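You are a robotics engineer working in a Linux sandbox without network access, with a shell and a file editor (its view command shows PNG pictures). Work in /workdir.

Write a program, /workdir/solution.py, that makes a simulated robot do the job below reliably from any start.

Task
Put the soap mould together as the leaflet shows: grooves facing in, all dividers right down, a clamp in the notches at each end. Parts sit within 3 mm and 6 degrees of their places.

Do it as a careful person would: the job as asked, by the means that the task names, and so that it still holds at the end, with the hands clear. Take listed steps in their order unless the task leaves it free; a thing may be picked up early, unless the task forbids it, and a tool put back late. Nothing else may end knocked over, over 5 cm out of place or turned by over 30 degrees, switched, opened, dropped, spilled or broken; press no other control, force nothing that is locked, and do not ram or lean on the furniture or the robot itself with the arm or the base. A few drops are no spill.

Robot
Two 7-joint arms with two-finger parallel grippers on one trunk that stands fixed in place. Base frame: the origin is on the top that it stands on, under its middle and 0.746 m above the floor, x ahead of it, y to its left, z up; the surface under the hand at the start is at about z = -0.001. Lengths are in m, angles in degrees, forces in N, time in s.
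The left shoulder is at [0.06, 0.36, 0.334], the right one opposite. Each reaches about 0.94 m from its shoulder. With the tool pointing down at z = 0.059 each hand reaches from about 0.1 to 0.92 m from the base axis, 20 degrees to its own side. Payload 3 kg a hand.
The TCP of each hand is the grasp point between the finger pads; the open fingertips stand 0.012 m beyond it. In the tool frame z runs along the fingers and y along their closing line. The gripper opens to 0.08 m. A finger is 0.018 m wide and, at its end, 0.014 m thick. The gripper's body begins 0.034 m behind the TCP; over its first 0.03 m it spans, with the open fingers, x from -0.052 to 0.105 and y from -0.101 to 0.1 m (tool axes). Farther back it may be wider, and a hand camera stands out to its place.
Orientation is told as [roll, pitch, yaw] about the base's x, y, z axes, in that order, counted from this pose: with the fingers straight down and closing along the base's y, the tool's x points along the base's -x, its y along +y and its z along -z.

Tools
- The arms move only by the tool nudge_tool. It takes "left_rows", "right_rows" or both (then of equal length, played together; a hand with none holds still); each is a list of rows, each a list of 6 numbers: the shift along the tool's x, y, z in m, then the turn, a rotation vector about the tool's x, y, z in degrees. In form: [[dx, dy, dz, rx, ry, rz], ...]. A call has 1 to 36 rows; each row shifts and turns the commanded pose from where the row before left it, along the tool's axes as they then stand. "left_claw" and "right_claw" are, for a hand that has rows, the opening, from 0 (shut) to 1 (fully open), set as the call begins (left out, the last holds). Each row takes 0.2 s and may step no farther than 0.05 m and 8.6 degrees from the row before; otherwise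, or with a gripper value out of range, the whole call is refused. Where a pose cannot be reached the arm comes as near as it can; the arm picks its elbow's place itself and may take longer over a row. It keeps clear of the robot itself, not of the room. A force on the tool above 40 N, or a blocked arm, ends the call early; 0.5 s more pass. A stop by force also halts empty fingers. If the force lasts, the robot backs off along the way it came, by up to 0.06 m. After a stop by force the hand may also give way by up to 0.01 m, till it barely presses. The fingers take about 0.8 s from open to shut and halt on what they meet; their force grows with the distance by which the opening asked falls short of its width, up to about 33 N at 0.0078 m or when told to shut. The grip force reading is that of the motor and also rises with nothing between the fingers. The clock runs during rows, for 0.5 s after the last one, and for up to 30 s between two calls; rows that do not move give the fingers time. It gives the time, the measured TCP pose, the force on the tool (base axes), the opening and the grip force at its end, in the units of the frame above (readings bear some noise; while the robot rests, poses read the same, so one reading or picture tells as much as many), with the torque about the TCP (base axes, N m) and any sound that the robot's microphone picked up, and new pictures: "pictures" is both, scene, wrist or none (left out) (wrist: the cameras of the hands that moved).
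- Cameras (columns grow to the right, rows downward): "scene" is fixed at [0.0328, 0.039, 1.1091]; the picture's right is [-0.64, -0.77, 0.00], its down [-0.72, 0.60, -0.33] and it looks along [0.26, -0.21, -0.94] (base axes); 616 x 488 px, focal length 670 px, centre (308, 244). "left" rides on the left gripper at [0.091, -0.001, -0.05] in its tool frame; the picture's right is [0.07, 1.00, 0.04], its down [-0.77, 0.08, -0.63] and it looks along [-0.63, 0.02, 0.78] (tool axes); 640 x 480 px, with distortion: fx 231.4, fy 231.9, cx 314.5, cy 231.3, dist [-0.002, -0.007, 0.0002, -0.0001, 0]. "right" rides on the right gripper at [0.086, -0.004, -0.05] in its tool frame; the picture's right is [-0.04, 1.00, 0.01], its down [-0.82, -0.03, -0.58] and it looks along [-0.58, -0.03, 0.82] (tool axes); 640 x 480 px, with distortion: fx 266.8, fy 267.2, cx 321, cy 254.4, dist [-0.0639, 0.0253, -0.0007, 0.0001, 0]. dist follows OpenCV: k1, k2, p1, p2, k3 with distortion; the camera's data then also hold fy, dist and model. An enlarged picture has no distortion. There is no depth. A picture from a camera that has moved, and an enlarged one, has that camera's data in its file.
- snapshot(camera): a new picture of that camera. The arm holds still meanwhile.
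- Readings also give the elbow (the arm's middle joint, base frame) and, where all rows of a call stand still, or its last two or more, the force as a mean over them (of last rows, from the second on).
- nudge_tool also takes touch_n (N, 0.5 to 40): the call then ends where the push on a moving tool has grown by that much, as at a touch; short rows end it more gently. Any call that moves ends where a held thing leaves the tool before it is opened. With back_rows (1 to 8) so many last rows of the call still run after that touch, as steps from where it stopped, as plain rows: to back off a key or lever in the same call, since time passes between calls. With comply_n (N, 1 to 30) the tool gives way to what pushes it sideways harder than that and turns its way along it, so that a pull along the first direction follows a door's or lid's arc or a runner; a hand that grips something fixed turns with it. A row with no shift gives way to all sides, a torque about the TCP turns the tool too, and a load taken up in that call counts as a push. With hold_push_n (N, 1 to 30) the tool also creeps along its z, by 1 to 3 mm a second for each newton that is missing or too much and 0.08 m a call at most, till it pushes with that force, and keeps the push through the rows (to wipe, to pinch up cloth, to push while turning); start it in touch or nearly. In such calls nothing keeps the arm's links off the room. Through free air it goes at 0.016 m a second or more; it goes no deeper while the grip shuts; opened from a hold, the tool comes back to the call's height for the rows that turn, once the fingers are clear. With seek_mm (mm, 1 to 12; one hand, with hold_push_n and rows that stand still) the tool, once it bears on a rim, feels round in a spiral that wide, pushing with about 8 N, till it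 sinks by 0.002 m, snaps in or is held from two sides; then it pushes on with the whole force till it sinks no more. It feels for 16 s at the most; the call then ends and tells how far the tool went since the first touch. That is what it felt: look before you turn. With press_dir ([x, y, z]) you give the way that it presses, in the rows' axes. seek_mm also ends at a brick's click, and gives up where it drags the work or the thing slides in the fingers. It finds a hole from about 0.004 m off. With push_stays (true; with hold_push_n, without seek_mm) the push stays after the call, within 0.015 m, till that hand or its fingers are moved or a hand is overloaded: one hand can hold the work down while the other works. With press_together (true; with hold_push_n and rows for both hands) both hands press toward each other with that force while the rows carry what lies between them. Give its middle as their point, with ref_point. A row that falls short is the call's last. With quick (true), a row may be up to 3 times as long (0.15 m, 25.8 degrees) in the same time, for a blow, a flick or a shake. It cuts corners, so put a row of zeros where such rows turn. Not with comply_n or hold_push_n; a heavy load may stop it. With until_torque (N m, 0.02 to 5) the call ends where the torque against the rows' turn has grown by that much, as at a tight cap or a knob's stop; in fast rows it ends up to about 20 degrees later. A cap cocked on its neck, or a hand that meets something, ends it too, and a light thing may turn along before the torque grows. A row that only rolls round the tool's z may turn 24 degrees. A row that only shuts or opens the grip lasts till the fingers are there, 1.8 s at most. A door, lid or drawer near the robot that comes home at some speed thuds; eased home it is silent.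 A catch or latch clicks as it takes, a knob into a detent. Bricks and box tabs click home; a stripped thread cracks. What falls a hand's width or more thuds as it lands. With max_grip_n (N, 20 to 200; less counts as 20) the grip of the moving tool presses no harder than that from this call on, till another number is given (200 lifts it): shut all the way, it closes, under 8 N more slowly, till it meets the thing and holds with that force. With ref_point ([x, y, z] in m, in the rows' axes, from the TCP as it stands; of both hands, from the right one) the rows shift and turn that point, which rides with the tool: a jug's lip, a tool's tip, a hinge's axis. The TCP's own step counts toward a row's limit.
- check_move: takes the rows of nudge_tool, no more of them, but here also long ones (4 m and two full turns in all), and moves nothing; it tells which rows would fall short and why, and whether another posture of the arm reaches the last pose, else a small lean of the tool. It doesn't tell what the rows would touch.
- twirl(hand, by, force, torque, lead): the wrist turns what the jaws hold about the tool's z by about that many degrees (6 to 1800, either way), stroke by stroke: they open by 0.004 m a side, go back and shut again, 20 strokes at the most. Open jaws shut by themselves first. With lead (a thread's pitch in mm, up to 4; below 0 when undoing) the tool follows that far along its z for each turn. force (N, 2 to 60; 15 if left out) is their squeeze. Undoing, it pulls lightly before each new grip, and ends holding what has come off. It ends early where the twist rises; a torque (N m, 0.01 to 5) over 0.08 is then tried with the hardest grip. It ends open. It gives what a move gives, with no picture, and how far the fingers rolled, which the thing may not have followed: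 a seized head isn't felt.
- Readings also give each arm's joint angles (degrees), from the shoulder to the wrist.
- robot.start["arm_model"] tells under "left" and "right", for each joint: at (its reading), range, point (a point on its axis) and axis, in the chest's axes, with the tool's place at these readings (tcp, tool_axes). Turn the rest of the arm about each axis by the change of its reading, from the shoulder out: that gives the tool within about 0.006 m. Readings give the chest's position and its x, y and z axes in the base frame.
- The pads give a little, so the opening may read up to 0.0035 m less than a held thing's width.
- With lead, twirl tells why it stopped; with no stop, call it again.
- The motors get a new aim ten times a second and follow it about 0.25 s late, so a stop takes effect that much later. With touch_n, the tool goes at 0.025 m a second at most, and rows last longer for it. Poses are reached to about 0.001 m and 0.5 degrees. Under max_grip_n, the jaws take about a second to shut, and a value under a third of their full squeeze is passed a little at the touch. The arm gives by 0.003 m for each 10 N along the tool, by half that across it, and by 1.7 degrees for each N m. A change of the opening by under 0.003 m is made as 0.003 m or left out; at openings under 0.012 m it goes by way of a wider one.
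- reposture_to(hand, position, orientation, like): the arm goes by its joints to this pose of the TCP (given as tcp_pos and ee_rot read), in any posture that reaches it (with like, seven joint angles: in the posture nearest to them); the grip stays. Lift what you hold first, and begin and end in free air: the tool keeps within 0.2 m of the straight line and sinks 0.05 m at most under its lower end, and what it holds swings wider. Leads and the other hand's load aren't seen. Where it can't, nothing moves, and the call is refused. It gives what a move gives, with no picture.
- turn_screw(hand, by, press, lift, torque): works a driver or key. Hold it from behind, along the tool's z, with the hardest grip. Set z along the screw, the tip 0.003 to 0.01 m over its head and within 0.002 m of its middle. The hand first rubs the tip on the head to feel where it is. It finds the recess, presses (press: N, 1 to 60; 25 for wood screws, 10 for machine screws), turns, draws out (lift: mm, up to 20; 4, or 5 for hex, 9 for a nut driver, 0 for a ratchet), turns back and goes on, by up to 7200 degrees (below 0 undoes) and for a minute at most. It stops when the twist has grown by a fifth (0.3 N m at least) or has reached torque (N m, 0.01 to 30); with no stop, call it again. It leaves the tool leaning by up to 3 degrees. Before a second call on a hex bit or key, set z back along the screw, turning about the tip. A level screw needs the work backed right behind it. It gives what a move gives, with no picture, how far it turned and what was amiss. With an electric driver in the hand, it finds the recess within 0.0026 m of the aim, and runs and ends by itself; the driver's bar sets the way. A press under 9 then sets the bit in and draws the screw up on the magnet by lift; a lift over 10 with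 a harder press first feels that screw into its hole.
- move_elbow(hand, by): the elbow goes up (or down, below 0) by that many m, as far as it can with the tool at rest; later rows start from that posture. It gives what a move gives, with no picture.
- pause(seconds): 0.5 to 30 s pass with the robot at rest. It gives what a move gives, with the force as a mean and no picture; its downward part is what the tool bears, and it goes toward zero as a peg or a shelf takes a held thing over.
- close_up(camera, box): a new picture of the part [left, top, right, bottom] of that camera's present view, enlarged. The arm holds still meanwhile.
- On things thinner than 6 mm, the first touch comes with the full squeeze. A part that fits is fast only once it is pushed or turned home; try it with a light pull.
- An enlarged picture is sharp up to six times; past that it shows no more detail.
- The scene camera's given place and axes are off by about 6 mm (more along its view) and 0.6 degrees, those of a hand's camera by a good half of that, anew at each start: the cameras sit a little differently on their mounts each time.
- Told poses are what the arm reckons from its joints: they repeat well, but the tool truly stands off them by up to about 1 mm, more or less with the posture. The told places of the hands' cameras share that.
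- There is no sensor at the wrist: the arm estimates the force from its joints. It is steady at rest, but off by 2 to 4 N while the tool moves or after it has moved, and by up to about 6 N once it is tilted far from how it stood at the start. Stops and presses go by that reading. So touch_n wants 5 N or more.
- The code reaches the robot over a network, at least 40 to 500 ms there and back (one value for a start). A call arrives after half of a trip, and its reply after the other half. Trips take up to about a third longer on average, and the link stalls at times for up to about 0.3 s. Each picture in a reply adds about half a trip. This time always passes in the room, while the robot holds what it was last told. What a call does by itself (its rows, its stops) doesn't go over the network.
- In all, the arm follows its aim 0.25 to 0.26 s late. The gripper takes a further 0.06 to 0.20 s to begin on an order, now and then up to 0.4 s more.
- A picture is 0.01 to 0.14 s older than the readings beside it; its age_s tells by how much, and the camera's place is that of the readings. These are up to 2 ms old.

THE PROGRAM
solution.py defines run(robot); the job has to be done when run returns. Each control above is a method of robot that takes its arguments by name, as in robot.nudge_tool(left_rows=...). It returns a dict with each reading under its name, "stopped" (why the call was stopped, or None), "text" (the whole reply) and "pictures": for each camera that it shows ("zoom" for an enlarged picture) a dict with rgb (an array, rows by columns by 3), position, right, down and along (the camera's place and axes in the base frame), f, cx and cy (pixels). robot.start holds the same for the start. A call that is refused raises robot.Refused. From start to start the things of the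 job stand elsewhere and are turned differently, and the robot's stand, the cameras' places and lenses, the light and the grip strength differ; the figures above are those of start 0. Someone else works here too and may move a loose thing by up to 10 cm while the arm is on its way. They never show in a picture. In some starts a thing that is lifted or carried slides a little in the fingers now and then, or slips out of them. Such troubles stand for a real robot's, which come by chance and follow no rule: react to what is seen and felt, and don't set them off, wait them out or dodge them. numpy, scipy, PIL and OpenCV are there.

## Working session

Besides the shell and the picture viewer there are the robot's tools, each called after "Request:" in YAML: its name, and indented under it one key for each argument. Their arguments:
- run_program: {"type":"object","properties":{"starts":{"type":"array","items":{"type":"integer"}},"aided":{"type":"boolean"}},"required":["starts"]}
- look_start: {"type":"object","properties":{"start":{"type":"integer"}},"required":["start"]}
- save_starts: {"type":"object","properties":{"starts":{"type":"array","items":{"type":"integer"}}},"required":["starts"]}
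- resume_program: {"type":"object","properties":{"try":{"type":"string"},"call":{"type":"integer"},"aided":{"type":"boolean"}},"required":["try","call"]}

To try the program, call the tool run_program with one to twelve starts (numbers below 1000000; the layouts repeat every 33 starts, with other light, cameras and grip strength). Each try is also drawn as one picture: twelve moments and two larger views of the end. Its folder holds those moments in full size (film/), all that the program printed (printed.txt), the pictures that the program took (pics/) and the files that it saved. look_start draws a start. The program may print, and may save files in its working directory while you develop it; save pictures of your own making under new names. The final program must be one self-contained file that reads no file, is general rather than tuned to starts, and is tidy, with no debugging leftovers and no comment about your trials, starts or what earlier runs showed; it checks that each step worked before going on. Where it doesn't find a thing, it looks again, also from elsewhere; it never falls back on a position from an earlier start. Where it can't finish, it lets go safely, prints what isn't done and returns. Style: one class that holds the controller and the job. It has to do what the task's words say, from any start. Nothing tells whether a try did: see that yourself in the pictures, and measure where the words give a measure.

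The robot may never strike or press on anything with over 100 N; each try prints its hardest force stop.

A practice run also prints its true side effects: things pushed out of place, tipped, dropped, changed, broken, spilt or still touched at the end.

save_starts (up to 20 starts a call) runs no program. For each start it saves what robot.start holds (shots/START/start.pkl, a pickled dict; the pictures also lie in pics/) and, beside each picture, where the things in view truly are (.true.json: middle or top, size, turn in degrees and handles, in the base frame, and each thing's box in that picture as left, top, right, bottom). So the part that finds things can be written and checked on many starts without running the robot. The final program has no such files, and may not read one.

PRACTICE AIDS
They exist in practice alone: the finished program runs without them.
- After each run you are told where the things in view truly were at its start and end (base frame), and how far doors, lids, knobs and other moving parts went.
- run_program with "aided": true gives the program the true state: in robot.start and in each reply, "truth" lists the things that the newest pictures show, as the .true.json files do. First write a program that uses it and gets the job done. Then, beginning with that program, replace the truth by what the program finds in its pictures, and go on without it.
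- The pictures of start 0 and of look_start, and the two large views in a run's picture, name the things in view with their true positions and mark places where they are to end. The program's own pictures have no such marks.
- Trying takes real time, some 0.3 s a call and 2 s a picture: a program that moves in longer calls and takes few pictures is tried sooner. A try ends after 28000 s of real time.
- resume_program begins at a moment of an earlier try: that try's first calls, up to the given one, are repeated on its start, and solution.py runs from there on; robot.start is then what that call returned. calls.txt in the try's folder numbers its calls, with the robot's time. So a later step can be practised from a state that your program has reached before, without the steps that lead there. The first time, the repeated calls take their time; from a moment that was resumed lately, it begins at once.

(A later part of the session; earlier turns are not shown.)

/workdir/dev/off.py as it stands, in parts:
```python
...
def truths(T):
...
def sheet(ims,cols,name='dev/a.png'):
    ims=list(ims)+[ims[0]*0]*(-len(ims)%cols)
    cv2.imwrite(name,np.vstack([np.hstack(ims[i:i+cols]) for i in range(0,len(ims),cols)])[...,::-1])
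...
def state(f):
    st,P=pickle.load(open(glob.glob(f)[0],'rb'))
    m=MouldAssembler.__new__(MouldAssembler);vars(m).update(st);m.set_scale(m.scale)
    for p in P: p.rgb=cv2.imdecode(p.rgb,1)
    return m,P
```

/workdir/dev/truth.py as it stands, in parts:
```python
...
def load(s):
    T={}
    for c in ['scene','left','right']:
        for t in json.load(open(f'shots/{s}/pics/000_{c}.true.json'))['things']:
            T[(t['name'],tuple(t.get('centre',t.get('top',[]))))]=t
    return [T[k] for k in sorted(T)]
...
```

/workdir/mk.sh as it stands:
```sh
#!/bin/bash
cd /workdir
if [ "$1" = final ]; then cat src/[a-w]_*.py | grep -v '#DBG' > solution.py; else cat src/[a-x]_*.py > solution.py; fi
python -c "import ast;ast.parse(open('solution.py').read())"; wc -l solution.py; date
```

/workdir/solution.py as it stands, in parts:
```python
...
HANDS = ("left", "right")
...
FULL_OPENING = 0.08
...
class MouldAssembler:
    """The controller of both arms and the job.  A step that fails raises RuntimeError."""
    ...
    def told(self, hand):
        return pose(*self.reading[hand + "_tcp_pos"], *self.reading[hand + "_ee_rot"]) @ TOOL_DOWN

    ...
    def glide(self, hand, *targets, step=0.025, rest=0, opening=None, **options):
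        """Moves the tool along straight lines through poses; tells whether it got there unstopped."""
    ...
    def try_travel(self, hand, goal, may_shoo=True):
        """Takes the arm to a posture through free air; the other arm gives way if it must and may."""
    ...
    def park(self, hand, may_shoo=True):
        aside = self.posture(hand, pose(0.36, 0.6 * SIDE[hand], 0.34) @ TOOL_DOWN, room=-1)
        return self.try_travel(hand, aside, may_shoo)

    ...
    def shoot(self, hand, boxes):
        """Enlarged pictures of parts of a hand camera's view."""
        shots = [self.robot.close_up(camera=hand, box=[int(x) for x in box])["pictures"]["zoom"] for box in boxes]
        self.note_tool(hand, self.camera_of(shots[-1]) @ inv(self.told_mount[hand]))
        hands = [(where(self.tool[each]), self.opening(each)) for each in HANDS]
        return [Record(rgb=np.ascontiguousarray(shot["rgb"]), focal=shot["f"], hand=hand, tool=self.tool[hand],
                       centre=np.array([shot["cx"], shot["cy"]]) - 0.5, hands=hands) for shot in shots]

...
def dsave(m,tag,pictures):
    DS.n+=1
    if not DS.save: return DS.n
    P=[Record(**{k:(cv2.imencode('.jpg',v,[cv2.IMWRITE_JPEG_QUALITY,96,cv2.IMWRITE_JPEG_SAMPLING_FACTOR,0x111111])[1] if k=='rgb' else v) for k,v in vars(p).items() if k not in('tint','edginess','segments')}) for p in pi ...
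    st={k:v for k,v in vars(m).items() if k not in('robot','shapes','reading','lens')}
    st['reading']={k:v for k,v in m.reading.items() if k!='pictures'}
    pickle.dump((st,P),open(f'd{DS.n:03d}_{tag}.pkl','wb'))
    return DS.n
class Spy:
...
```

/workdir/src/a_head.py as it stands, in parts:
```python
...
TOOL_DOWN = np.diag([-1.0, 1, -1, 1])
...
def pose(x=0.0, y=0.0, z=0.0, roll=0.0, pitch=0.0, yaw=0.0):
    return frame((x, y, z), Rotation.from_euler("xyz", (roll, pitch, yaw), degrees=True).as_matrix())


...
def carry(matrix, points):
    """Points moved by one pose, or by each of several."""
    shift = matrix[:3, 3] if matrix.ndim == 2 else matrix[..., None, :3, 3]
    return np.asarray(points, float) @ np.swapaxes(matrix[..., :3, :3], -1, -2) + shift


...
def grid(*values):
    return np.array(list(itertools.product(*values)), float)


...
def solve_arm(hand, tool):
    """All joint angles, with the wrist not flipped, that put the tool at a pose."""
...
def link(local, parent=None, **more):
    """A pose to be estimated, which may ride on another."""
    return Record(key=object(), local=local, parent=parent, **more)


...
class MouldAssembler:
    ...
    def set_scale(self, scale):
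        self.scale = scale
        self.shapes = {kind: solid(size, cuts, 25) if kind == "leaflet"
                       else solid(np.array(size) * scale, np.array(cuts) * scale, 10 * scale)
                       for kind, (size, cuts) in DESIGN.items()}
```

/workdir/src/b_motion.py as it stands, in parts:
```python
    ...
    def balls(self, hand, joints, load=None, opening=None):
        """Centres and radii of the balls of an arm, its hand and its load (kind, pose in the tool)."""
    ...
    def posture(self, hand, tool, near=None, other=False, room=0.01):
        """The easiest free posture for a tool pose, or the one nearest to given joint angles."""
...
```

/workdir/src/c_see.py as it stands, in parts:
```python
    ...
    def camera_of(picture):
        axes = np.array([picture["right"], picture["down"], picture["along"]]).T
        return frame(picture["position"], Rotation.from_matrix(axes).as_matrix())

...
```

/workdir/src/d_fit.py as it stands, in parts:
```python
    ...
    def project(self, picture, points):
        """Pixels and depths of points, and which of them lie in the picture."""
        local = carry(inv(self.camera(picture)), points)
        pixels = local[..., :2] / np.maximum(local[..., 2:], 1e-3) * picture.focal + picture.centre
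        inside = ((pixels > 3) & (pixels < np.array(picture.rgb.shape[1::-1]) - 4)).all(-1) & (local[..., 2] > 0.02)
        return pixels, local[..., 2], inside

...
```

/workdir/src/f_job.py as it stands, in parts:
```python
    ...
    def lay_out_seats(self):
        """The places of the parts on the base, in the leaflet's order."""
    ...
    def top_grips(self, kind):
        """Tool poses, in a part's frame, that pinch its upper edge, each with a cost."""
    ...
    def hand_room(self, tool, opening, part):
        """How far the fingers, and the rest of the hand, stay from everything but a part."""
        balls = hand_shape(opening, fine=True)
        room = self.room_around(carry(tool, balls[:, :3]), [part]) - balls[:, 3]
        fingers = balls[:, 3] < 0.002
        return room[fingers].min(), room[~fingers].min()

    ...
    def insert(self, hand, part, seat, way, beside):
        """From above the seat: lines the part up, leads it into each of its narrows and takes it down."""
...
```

View /workdir/dev/a.png

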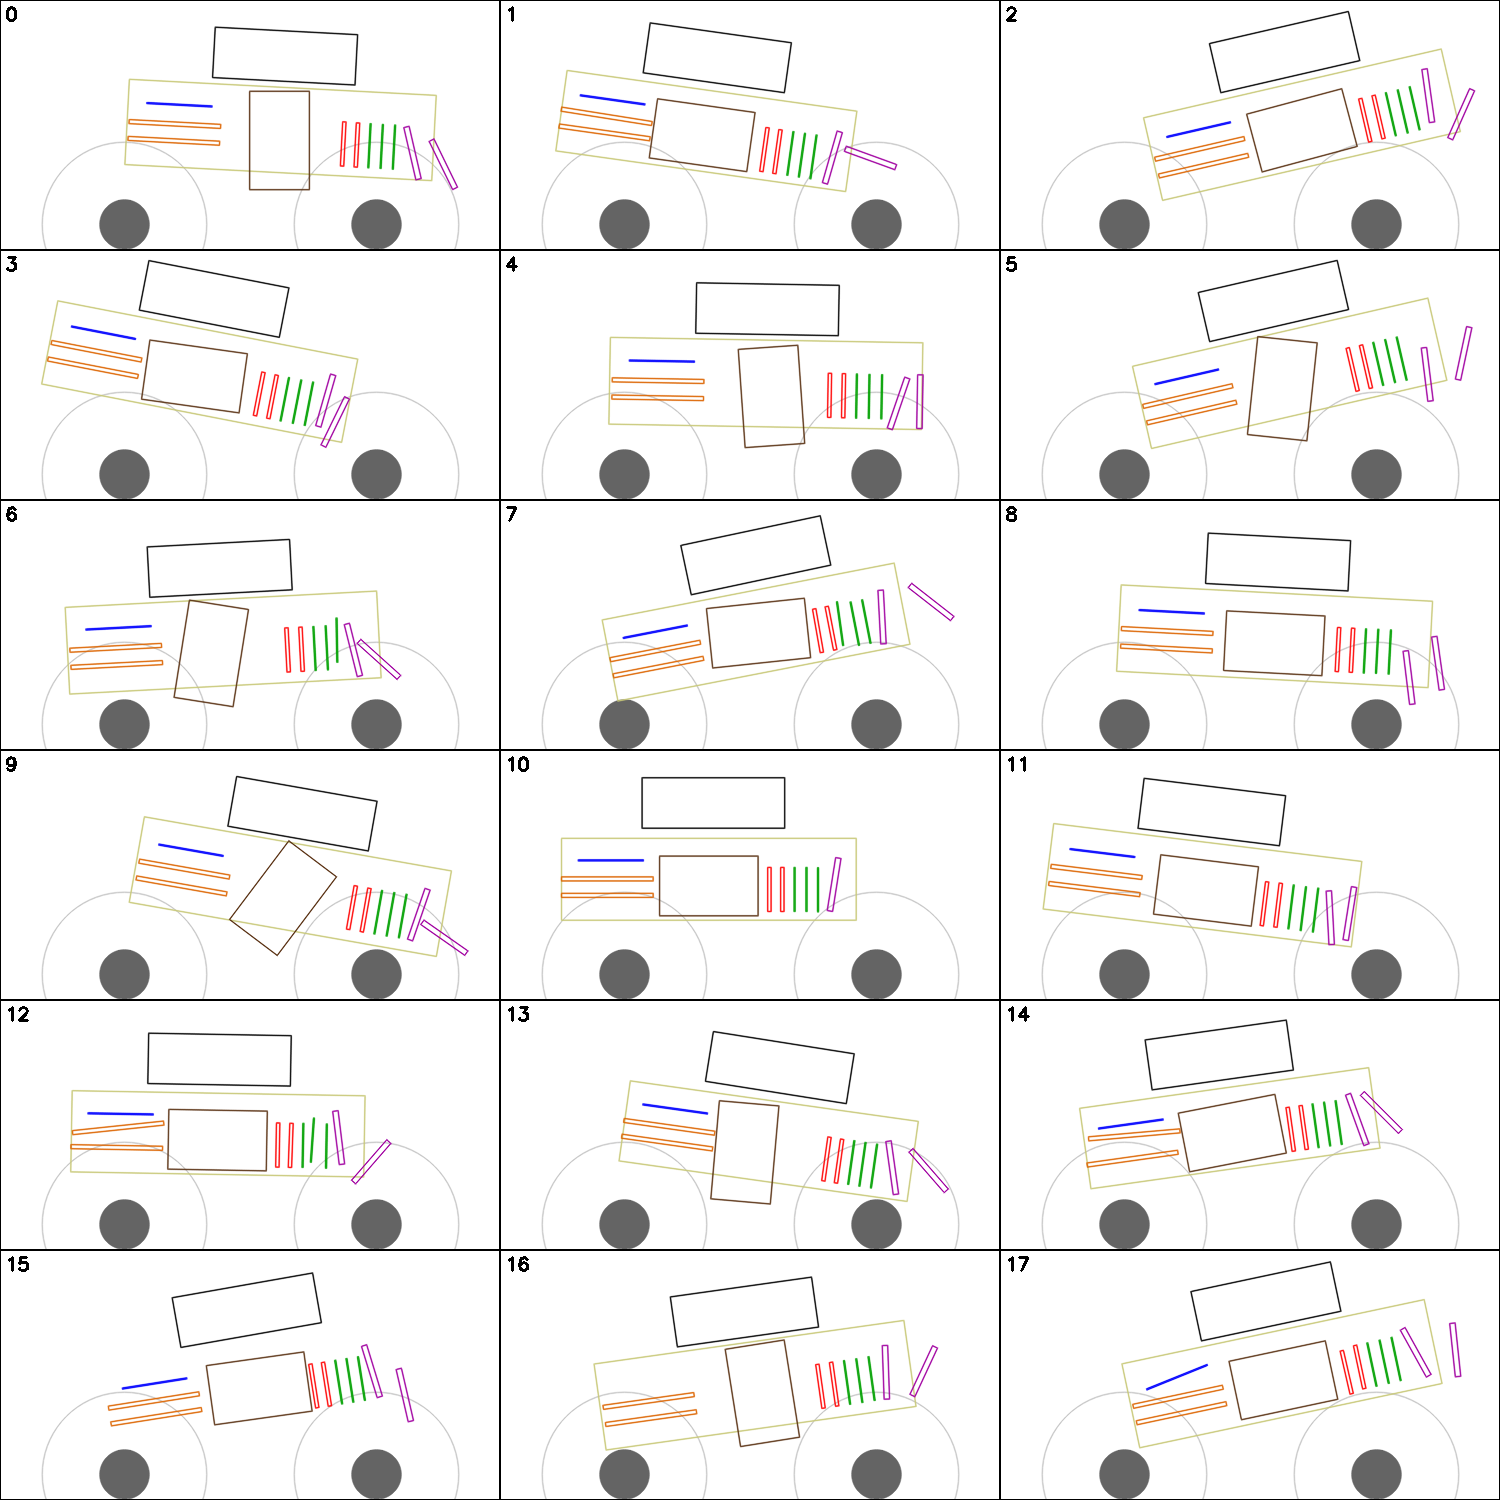

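View /workdir/dev/b.png

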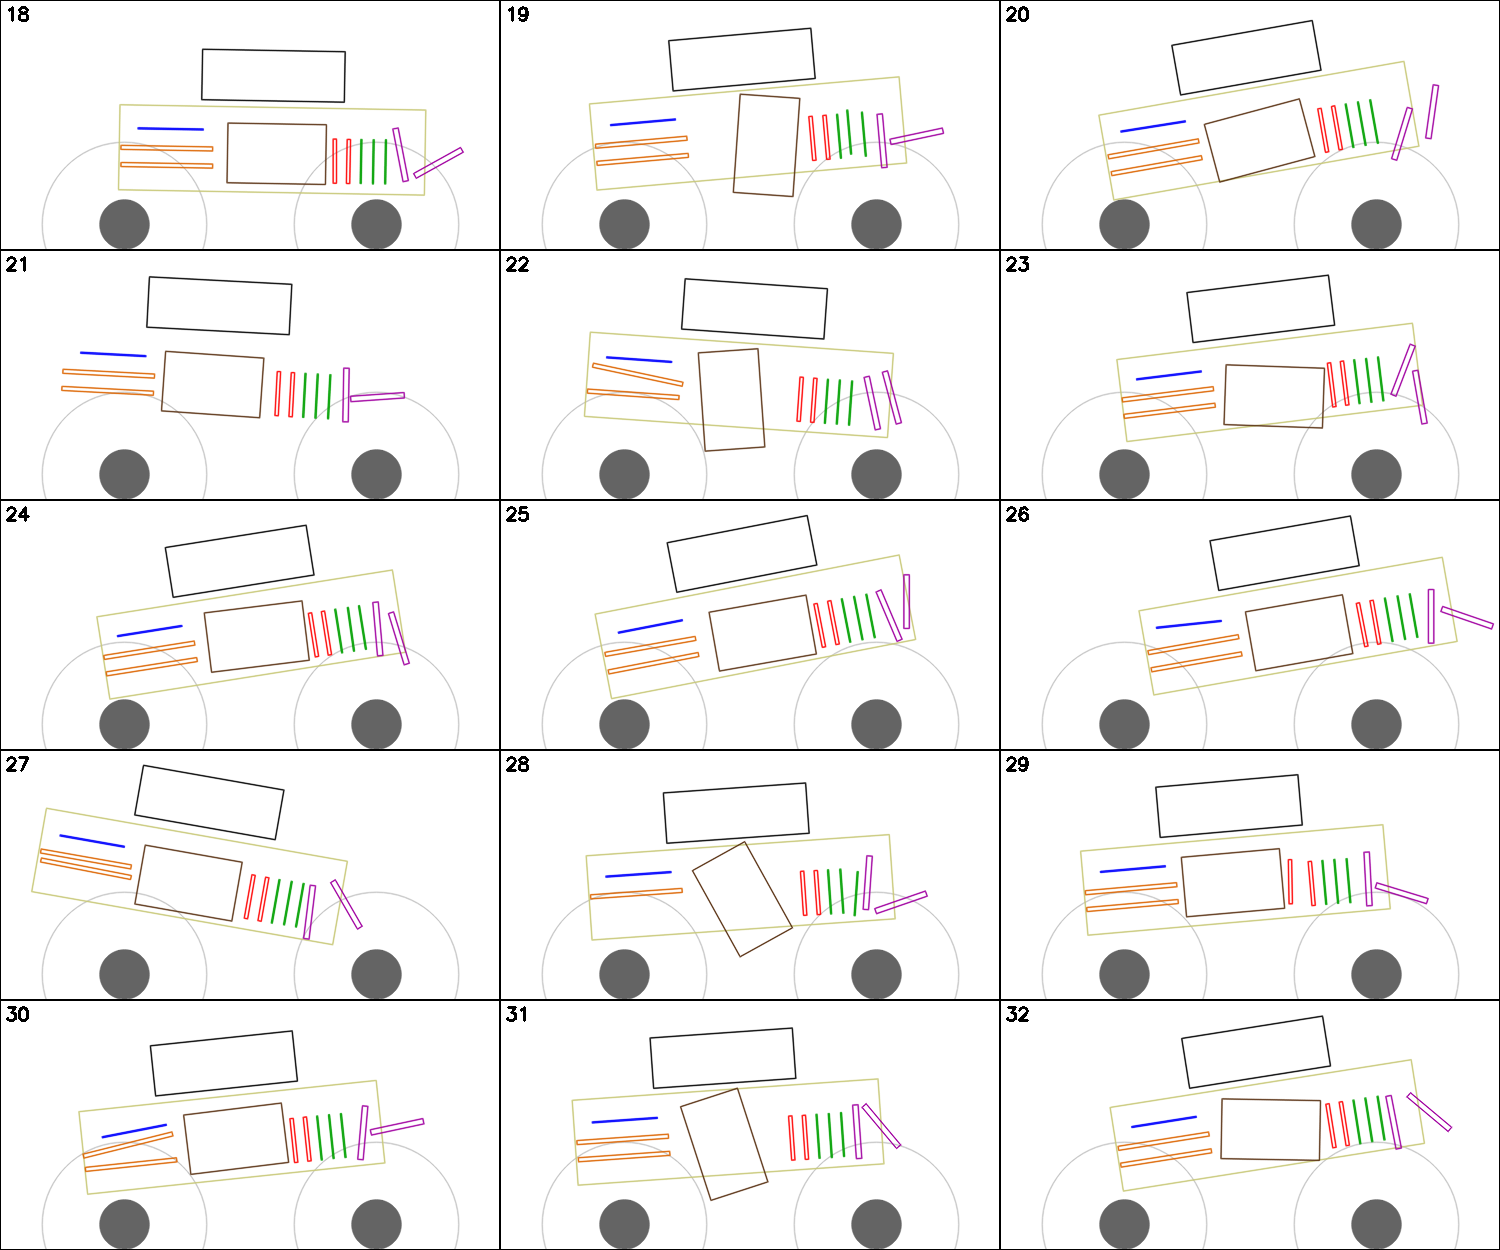

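```bash
cd /workdir && cat > dev/t4.py <<'EOF'
exec(open('dev/off.py').read())
m,P=state('runs/014_start0/d024*');m.held['right']=None;m.things=[]
for p in [(0.36,-.6,.34),(0.3,-.62,.38),(0.25,-.65,.4),(0.3,-.6,.45)]:
    J=solve_arm('right',pose(*p)@TOOL_DOWN)
    for q1 in (-40,-15,0,15):
        q=J[abs(J[:,0]-q1).argmin()]
        out=[]
        for t in [(0.29,-.26,.14),(0.28,-.36,.14),(0.25,-.45,.12),(0.23,-.55,.12),(0.22,-.3,.12),(0.29,-.26,.04),(0.28,-.36,.04),(0.25,-.45,.03)]:
            j=m.posture('left',pose(*t,yaw=-0)@TOOL_DOWN,room=-1)
            c,r=m.balls('left',j);c2,r2=m.balls('right',q)
            d=norm(c[0][:,None]-c2[0],axis=-1)-r[:,None]-r2
            out.append(f'{d.min()*1e3:.0f}{np.unravel_index(d.argmin(),d.shape)[0]:3d}/{np.unravel_index(d.argmin(),d.shape)[1]}')
        print(p,q.round(),out)
EOF
python dev/t4.py; cat dev/truth.py; grep -n "TOOL_DOWN\|pose(" /dev/null; python - <<'EOF'
import sys;sys.path.insert(0,'/workdir/dev')
import os;os.chdir('/workdir')
from truth import load
for t in load(5): print(t)
EOF
```

```text
import json,pickle,numpy as np
def load(s):
    T={}
    for c in ['scene','left','right']:
        for t in json.load(open(f'shots/{s}/pics/000_{c}.true.json'))['things']:
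            T[(t['name'],tuple(t.get('centre',t.get('top',[]))))]=t
    return [T[k] for k in sorted(T)]
if __name__=='__main__':
  for s in range(33):
    d=pickle.load(open(f'shots/{s}/start.pkl','rb'))
    T=load(s)
    B=[t for t in T if t['name']=='mould parts board']
    if not B: print(s,[(t['name'],t.get('centre'),t.get('yaw'),t.get('tilt')) for t in T]); continue
    B=B[0]
    sc=B['size'][0]/0.878
    a=np.radians(B['yaw']);R=np.array([[np.cos(a),np.sin(a)],[-np.sin(a),np.cos(a)]])
    out=[]
    short={'cross divider':'X','end wall':'E','long divider':'D','long wall':'W','mould clamp':'C','mould leaflet':'L','soap mould base':'B'}
    for t in T:
        if t['name'] in short:
            p=R@(np.array(t['centre'][:2])-B['centre'][:2])/sc*1000
            out.append(f"{short[t['name']]}({p[0]:.0f},{p[1]:.0f},{(t['yaw']-B['yaw']+180)%360-180:.0f},t{t['tilt']})")
    print(s,B['centre'][:2],B['yaw'],B['foot_top_z'][0],f'{sc:.3f}',' '.join(out))
{'name': 'cross divider', 'centre': [0.376, -0.365, 0.03], 'size': [0.125, 0.003, 0.05], 'yaw': 13.0, 'tilt': 4, 'foot_top_z': [0.004, 0.055], 'box': [412, 116, 431, 215]}
{'name': 'cross divider', 'centre': [0.384, -0.399, 0.03], 'size': [0.125, 0.003, 0.05], 'yaw': 13.0, 'tilt': 4, 'foot_top_z': [0.004, 0.055], 'box': [386, 123, 404, 220]}
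{'name': 'cross divider', 'centre': [0.391, -0.432, 0.03], 'size': [0.125, 0.003, 0.05], 'yaw': 13.0, 'tilt': 4, 'foot_top_z': [0.004, 0.055], 'box': [360, 129, 380, 224]}
{'name': 'end wall', 'centre': [0.36, -0.292, 0.025], 'size': [0.125, 0.01, 0.04], 'yaw': 13.0, 'tilt': 0, 'foot_top_z': [0.005, 0.045], 'box': [462, 99, 499, 202]}
{'name': 'end wall', 'centre': [0.368, -0.33, 0.025], 'size': [0.125, 0.01, 0.04], 'yaw': -167.0, 'tilt': 0, 'foot_top_z': [0.005, 0.045], 'box': [437, 108, 462, 207]}
{'name': 'long divider', 'centre': [0.339, 0.182, 0.03], 'size': [0.185, 0.003, 0.05], 'yaw': -77.0, 'tilt': 4, 'foot_top_z': [0.004, 0.055]}
{'name': 'long wall', 'centre': [0.237, 0.168, 0.029], 'size': [0.26, 0.012, 0.048], 'yaw': -77.0, 'tilt': 0, 'foot_top_z': [0.005, 0.053]}
{'name': 'long wall', 'centre': [0.284, 0.179, 0.029], 'size': [0.26, 0.012, 0.048], 'yaw': 103.0, 'tilt': 0, 'foot_top_z': [0.005, 0.053]}
{'name': 'mould clamp', 'centre': [0.346, -0.505, 0.013], 'size': [0.015, 0.152, 0.027], 'yaw': 97.0, 'tilt': 4, 'foot_top_z': [-0.006, 0.032], 'box': [303, 76, 330, 199]}
{'name': 'mould clamp', 'centre': [0.406, -0.609, 0.007], 'size': [0.015, 0.152, 0.027], 'yaw': -102.0, 'tilt': 180, 'foot_top_z': [-0.006, 0.021], 'box': [244, 130, 263, 230]}
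{'name': 'mould leaflet', 'centre': [0.575, -0.061, 0.127], 'size': [0.42, 0.193, 0.265], 'yaw': -77.0, 'tilt': 0, 'foot_top_z': [-0.006, 0.259], 'box': [437, 207, 668, 476]}
{'name': 'mould parts board', 'centre': [0.349, -0.112, 0.005], 'size': [0.866, 0.241, 0.022], 'yaw': -77.0, 'tilt': 0, 'foot_top_z': [-0.006, 0.016], 'box': [278, 26, 666, 260]}
{'name': 'soap mould base', 'centre': [0.305, -0.091, 0.013], 'size': [0.279, 0.169, 0.019], 'yaw': -6.0, 'tilt': 1, 'foot_top_z': [0.002, 0.025], 'box': [522, -33, 672, 214]}AttributeError: 'NoneType' object has no attribute 'radians'

The above exception was the direct cause of the following exception:

Traceback (most recent call last):
  File "/workdir/dev/t4.py", line 10, in <module>
    c,r=m.balls('left',j);c2,r2=m.balls('right',q)
        ~~~~~~~^^^^^^^^^^
  File "<string>", line 309, in balls
  File "<string>", line 122, in arm_shape
TypeError: loop of ufunc does not support argument 0 of type NoneType which has no callable radians method
```

```bash
cd /workdir && sed -i 's/,(0.25,-.45,.12),(0.23,-.55,.12)//; s/,(0.25,-.45,.03)/,(0.22,-.4,.03)/' dev/t4.py && python dev/t4.py
```

```text
(0.36, -0.6, 0.34) [-39. -29.   1. 147.   0.  63. -39.] ['7 12/4', '-47 12/4', '-47 12/4', '32 12/4', '-10 12/4', '-42 12/2']
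(0.36, -0.6, 0.34) [-17. -31. -20. 146. -11.  64. -29.] ['14 12/4', '-25 12/4', '-47 12/4', '38 12/4', '5 12/4', '-46 12/2']
(0.36, -0.6, 0.34) [ -1. -36. -34. 146. -21.  66. -21.] ['27 12/4', '-8 12/4', '-38 12/4', '49 12/4', '11 12/2', '-50 12/2']
(0.36, -0.6, 0.34) [ 15. -44. -47. 145. -32.  72. -11.] ['43 12/4', '10 12/4', '-23 12/4', '63 12/4', '6 12/2', '-55 12/2']
(0.3, -0.62, 0.38) [-39. -37.  -7. 146.  -5.  71. -43.] ['7 12/4', '-46 12/4', '-47 12/4', '32 12/4', '-10 12/4', '-42 12/2']
(0.3, -0.62, 0.38) [-16. -41. -26. 146. -18.  74. -31.] ['15 12/4', '-25 12/4', '-47 12/4', '38 12/4', '6 12/4', '-46 12/2']
(0.3, -0.62, 0.38) [  0. -48. -38. 145. -28.  79. -21.] ['28 12/4', '-6 12/4', '-37 12/4', '50 12/4', '11 12/2', '-50 12/2']
(0.3, -0.62, 0.38) [ 15. -59. -46. 143. -38.  86. -11.] ['42 12/4', '10 12/4', '-23 12/4', '63 12/4', '7 12/2', '-54 12/2']
(0.25, -0.65, 0.4) [-42. -40. -12. 144.  -8.  75. -49.] ['7 12/4', '-48 12/4', '-46 12/4', '32 12/4', '-11 12/4', '-42 12/2']
(0.25, -0.65, 0.4) [-13. -48. -33. 143. -24.  80. -33.] ['17 12/4', '-22 12/4', '-46 12/4', '40 12/4', '8 12/4', '-47 12/2']
(0.25, -0.65, 0.4) [ -1. -55. -41. 142. -32.  86. -25.] ['26 12/4', '-8 12/4', '-38 12/4', '48 12/4', '12 12/2', '-50 12/2']
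(0.25, -0.65, 0.4) [ 15. -68. -47. 140. -44.  97. -13.] ['43 12/4', '10 12/4', '-23 12/4', '63 12/4', '6 12/2', '-55 12/2']
(0.3, -0.6, 0.45) [-41. -40.  -3. 138.  -2.  82. -43.] ['7 12/4', '-48 12/4', '-46 12/4', '32 12/4', '-11 12/4', '-42 12/2']
(0.3, -0.6, 0.45) [-14. -44. -22. 138. -15.  85. -29.] ['16 12/4', '-23 12/4', '-46 12/4', '39 12/4', '8 12/4', '-46 12/2']
(0.3, -0.6, 0.45) [ -1. -49. -31. 137. -23.  88. -21.] ['27 12/4', '-7 12/4', '-38 12/4', '49 12/4', '11 12/2', '-50 12/2']
(0.3, -0.6, 0.45) [ 15. -57. -39. 136. -32.  94. -11.] ['43 12/4', '10 12/4', '-23 12/4', '63 12/4', '7 12/2', '-54 12/2']
```

```bash
cd /workdir && cat > dev/t6.py <<'EOF'
exec(open('dev/off.py').read())
m,P=state('runs/014_start0/d024*');m.held['right']=None
for s in range(33):
    T=load(s);TT=truths(T)
    b=[t for t in T if t['name']=='soap mould base'][0]
    m.set_scale(b['size'][0]/.29)
    m.things=[link(P,kind=k,seat=None,failures=0) for k,P in TT if k in('leaflet',)]
    B=[P for k,P in TT if k=='base'][0];m.table=-1
    m.lay_out_seats();out=[]
    for seat in m.seats:
        best=max(m.hand_room(B@way@g,0.02,None)[1] for way in seat.ways for c,g in m.top_grips(seat.kind))
        if best<0.02: out.append((seat.kind,round(best*1e3)))
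    if out: print(s,out)
EOF
python dev/t6.py
```

```text
0 [('clamp', 12)]
4 [('end wall', 17), ('clamp', 19)]
5 [('clamp', 19)]
13 [('end wall', -27), ('cross divider', 17), ('clamp', -23)]
16 [('end wall', 14), ('end wall', 14), ('clamp', 5), ('clamp', 15)]
19 [('end wall', -18), ('clamp', -18)]
22 [('end wall', -18), ('cross divider', 20), ('clamp', -12)]
31 [('end wall', 9), ('clamp', -8)]
```

```bash
cd /workdir && cat > dev/t7.py <<'EOF'
exec(open('dev/off.py').read())
ims=[]
for f in ['runs/014_start0/d001*','runs/014_start1/d001*','runs/014_start2/d001*']:
    m,P=state(f)
    for p in P:
        if m.project(p,np.array([[0.05,0,0.03]]))[2].all():
            im=p.rgb.copy()
            for z in (0,0.05,0.1):
                q=m.project(p,np.array([[0.1,.05,z],[0.1,-.05,z],[0,-.05,z],[0,.05,z]]))[0]
                cv2.polylines(im,[np.int32(q)],True,(255,255,0),1)
            ims.append(im[::-1,::-1])
print(len(ims),ims[0].shape)
sheet(ims[:6],2)
EOF
python dev/t7.py
```

```text
1 (480, 640, 3)
```

View /workdir/dev/a.png

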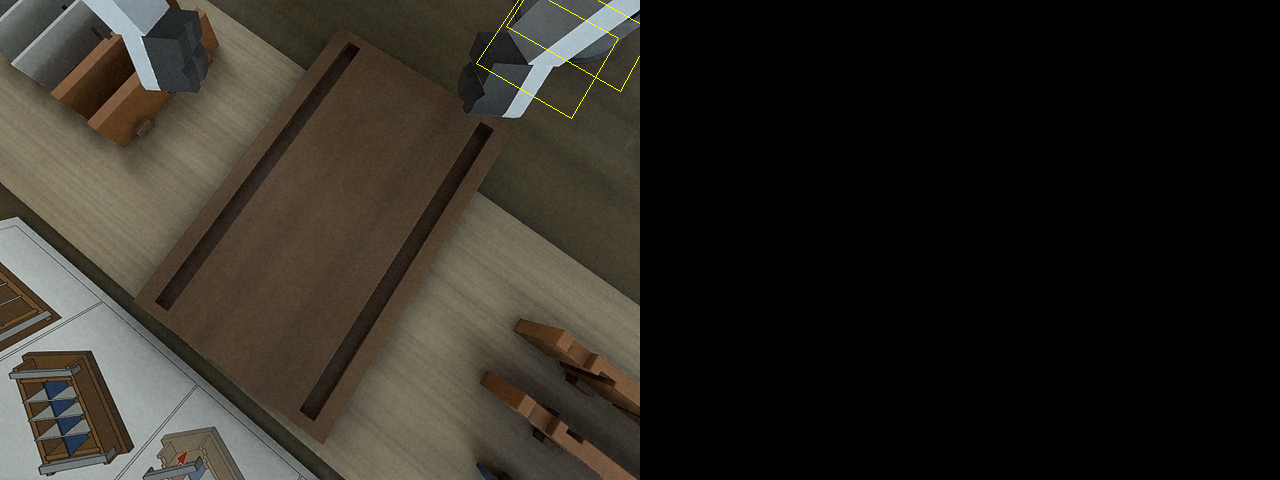

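```bash
cd /workdir && ./mk.sh && cat >> solution.py <<'EOF'
def run(robot):
    m=DS.m=MouldAssembler(Spy(robot))
    m.table=0.26
    for hand in HANDS:
        m.glide(hand, pose(z=max(0.0, 0.38 - m.told(hand)[2, 3])) @ m.told(hand), opening=FULL_OPENING)
    m.park('right');m.park('left')
    m.table=0.08
    P=[]
    for p,pitch,yaw in (((0.22,0.16,0.2),-35,-130),((0.25,0.0,0.2),-35,-170),((0.2,0.12,0.14),-50,-125),((0.22,0.16,0.35),-50,-130)):
        j=m.posture('left',pose(*p,pitch=pitch,yaw=yaw)@TOOL_DOWN)
        print(j)
        if j is not None and m.try_travel('left',j): P+=m.shoot('left',[(60,0,580,390)])
    dsave(m,'pole',P)
    print(robot.start['pictures']['scene']['position'])
EOF
python - <<'EOF'
import pickle
for s in range(0,33,2): print(s,pickle.load(open(f'/workdir/shots/{s}/start.pkl','rb'))['pictures']['scene']['position'],end='; ')
EOF
```

```text
1146 solution.py
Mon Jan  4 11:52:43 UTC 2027
0 [0.0328 0.039  1.1091]; 2 [-0.024  -0.0748  1.0764]; 4 [-0.0087 -0.8043  0.6952]; 6 [-0.603  -1.8563  0.88  ]; 8 [-0.0047  0.1257  1.0828]; 10 [-0.0281  0.7811  0.7358]; 12 [-0.0023 -0.0177  1.0781]; 14 [0.009  0.0748 1.054 ]; 16 [-0.8229 -2.5272  0.9413]; 18 [-0.0343 -0.1089  1.0974]; 20 [-0.0231 -0.1385  1.0991]; 22 [-0.0452  0.0158  1.0586]; 24 [ 0.173  -0.9442  0.3896]; 26 [-0.1755  0.3376  0.8357]; 28 [-0.052  -0.8877  0.3949]; 30 [0.0147 0.0568 1.0864]; 32 [-0.033   0.0525  1.0764]; 
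```

Request:
run_program:
  starts: [13]
  aided: true

```text
start 13: the program ran to its end; ended at 16 s after 10 calls; force stops 0; side effects: none; picture: runs/015_start13/film.png
truly, at the start (base frame, m): soap mould base middle [0.266, 0.016, 0.009], turned -5.0 degrees; long wall middle [0.339, 0.232, 0.024], turned 82.0 degrees; end wall middle [0.247, -0.217, 0.02], turned -8.0 degrees; mould clamp middle [0.222, -0.405, 0.014], turned 98.0 degrees; long wall middle [0.294, 0.238, 0.024], turned -98.0 degrees; end wall middle [0.241, -0.253, 0.02], turned 172.0 degrees; mould clamp middle [0.214, -0.509, 0.009], turned 131.0 degrees; long divider middle [0.39, 0.215, 0.025], turned -98.0 degrees; cross divider middle [0.237, -0.288, 0.025], turned -8.0 degrees; cross divider middle [0.232, -0.32, 0.025], turned -8.0 degrees; cross divider middle [0.227, -0.353, 0.025], turned -8.0 degrees; mould leaflet middle [0.528, -0.087, 0.124], turned -99.0 degrees; mould parts board middle [0.298, -0.052, 0.002], turned -98.0 degrees; carboy pump middle [0.911, -0.187, 0.253], slid to -0.0 (shut 0.0, open 0.03)
truly, at the end (base frame, m): soap mould base middle [0.266, 0.016, 0.009], turned -5.0 degrees; long wall middle [0.339, 0.232, 0.024], turned 82.0 degrees; end wall middle [0.247, -0.217, 0.02], turned -8.0 degrees; mould clamp middle [0.222, -0.405, 0.014], turned 98.0 degrees; long wall middle [0.294, 0.238, 0.024], turned -98.0 degrees; end wall middle [0.241, -0.253, 0.02], turned 172.0 degrees; mould clamp middle [0.214, -0.509, 0.009], turned 131.0 degrees; long divider middle [0.39, 0.215, 0.025], turned -98.0 degrees; cross divider middle [0.237, -0.288, 0.025], turned -8.0 degrees; cross divider middle [0.232, -0.32, 0.025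], turned -8.0 degrees; cross divider middle [0.227, -0.353, 0.025], turned -8.0 degrees; lantern button middle [0.714, -0.704, 0.156], slid to -0.0 (shut 0.0, open 0.005); mould parts board middle [0.298, -0.052, 0.002], turned -98.0 degrees; rechargeable lantern middle [0.768, -0.713, 0.223], turned -100.0 degrees
truly, parts that move: carboy pump slides from 0 (shut) to 30 (open) mm: -0 at the start, -0 to -0 on the way, -0 at the end; lantern button slides from 0 (shut) to 5 (open) mm: -0 at the start, -0 to -0 on the way, -0 at the end
None
[  71.69280353   -1.80983568  -20.99563945  142.12881895   33.50239392
   62.79934568 -141.        ]
None
[ 1.62971129e+01 -5.04805653e+01  8.83656778e-02  1.64202369e+02
  4.46420475e+01  9.13202712e+01 -1.23000000e+02]
[-0.0239  0.0801  1.0675]
```

```bash
cd /workdir && cat > dev/t7.py <<'EOF'
exec(open('dev/off.py').read())
ims=[]
for f in ['runs/015_start13/d001*']:
    m,P=state(f)
    for p in P:
            im=p.rgb.copy()
            for z in (0,0.05,0.1):
                q=m.project(p,np.array([[0.1,.05,z],[0.1,-.05,z],[0,-.05,z],[0,.05,z]]))[0]
                cv2.polylines(im,[np.int32(q)],True,(255,255,0),1)
            ims.append(im[::-1,::-1])
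for s in (13,19,22,31):
    im=cv2.imread(f'shots/{s}/pics/000_scene.png')[...,::-1]
    ims.append(cv2.resize(im,(640,480)))
sheet(ims[:6],2)
EOF
python dev/t7.py
```

```text
(no output)
```

View /workdir/dev/a.png

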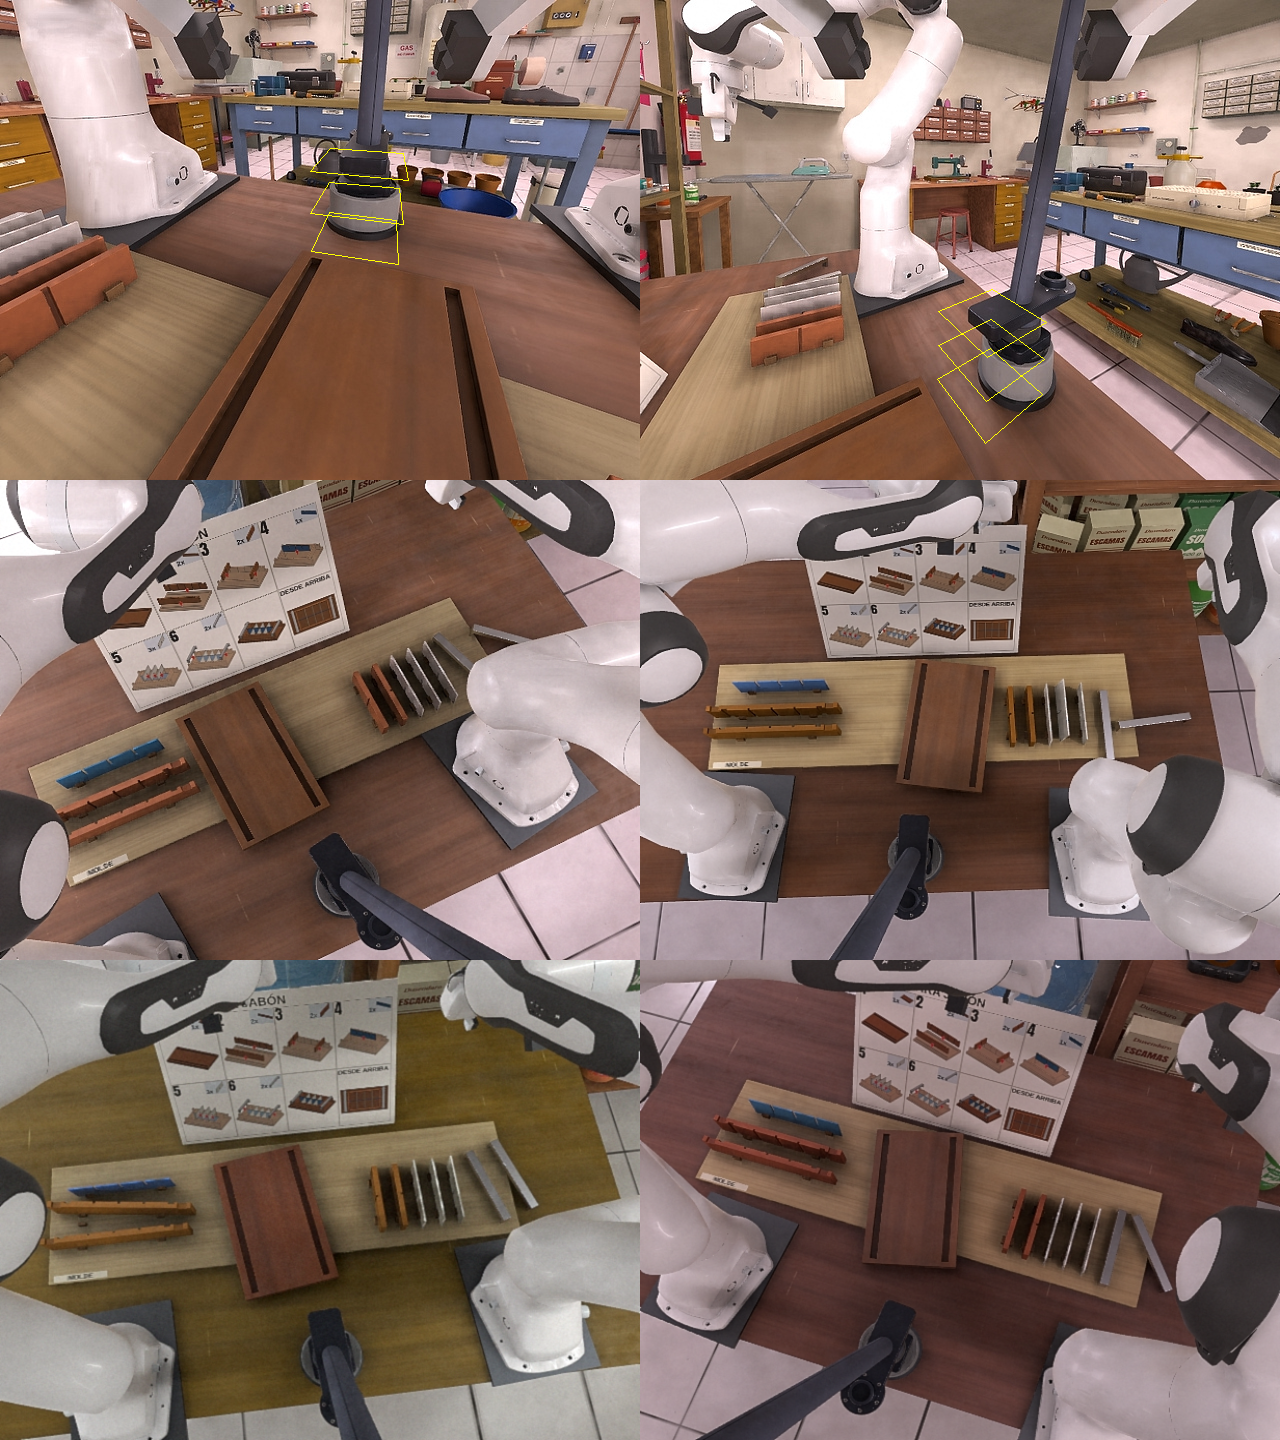

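```bash
cd /workdir && cat > dev/t7.py <<'EOF'
exec(open('dev/off.py').read())
m,P=state('runs/015_start13/d001*')
ims=[]
boxes=[((-.1,-.026,.078),(.068,.026,.102)),((-.015,-.015,.1),(.015,.015,.5)),((-.05,-.05,-.005),(.05,.05,.05))]
def draw(im,proj,k):
    for lo,hi in boxes:
        c=grid(*zip(lo,hi));q=(proj(c)+.5)*k
        for i in range(8):
            for j in range(i):
                if (c[i]!=c[j]).sum()==1: cv2.line(im,np.int32(q[i]),np.int32(q[j]),(255,255,0),1)
    c=np.int32(proj(np.array([[0,0,.08]]))[0]*k);im=np.pad(im,((300,300),(300,300),(0,0)));return im[c[1]+50:c[1]+550,c[0]+50:c[0]+550]
for p in P:
    im=cv2.resize((255*(p.rgb/255)**.6).astype(np.uint8),None,fx=3,fy=3,interpolation=cv2.INTER_CUBIC)
    ims.append(draw(im,lambda c:m.project(p,c)[0],3)[::-1,::-1])
for s in (19,22,4,10):
    p=pickle.load(open(f'shots/{s}/start.pkl','rb'))['pictures']['scene']
    im=cv2.resize((255*(p['rgb']/255)**.6).astype(np.uint8),None,fx=3,fy=3,interpolation=cv2.INTER_CUBIC)
    def proj(c):
        l=carry(inv(m.camera_of(p)),c);return l[:,:2]/l[:,2:]*p['f']+[p['cx'],p['cy']]
    ims.append(cv2.resize(draw(im,proj,3),(500,500)))
sheet(ims,3)
EOF
python dev/t7.py
```

```text
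(no output)
```

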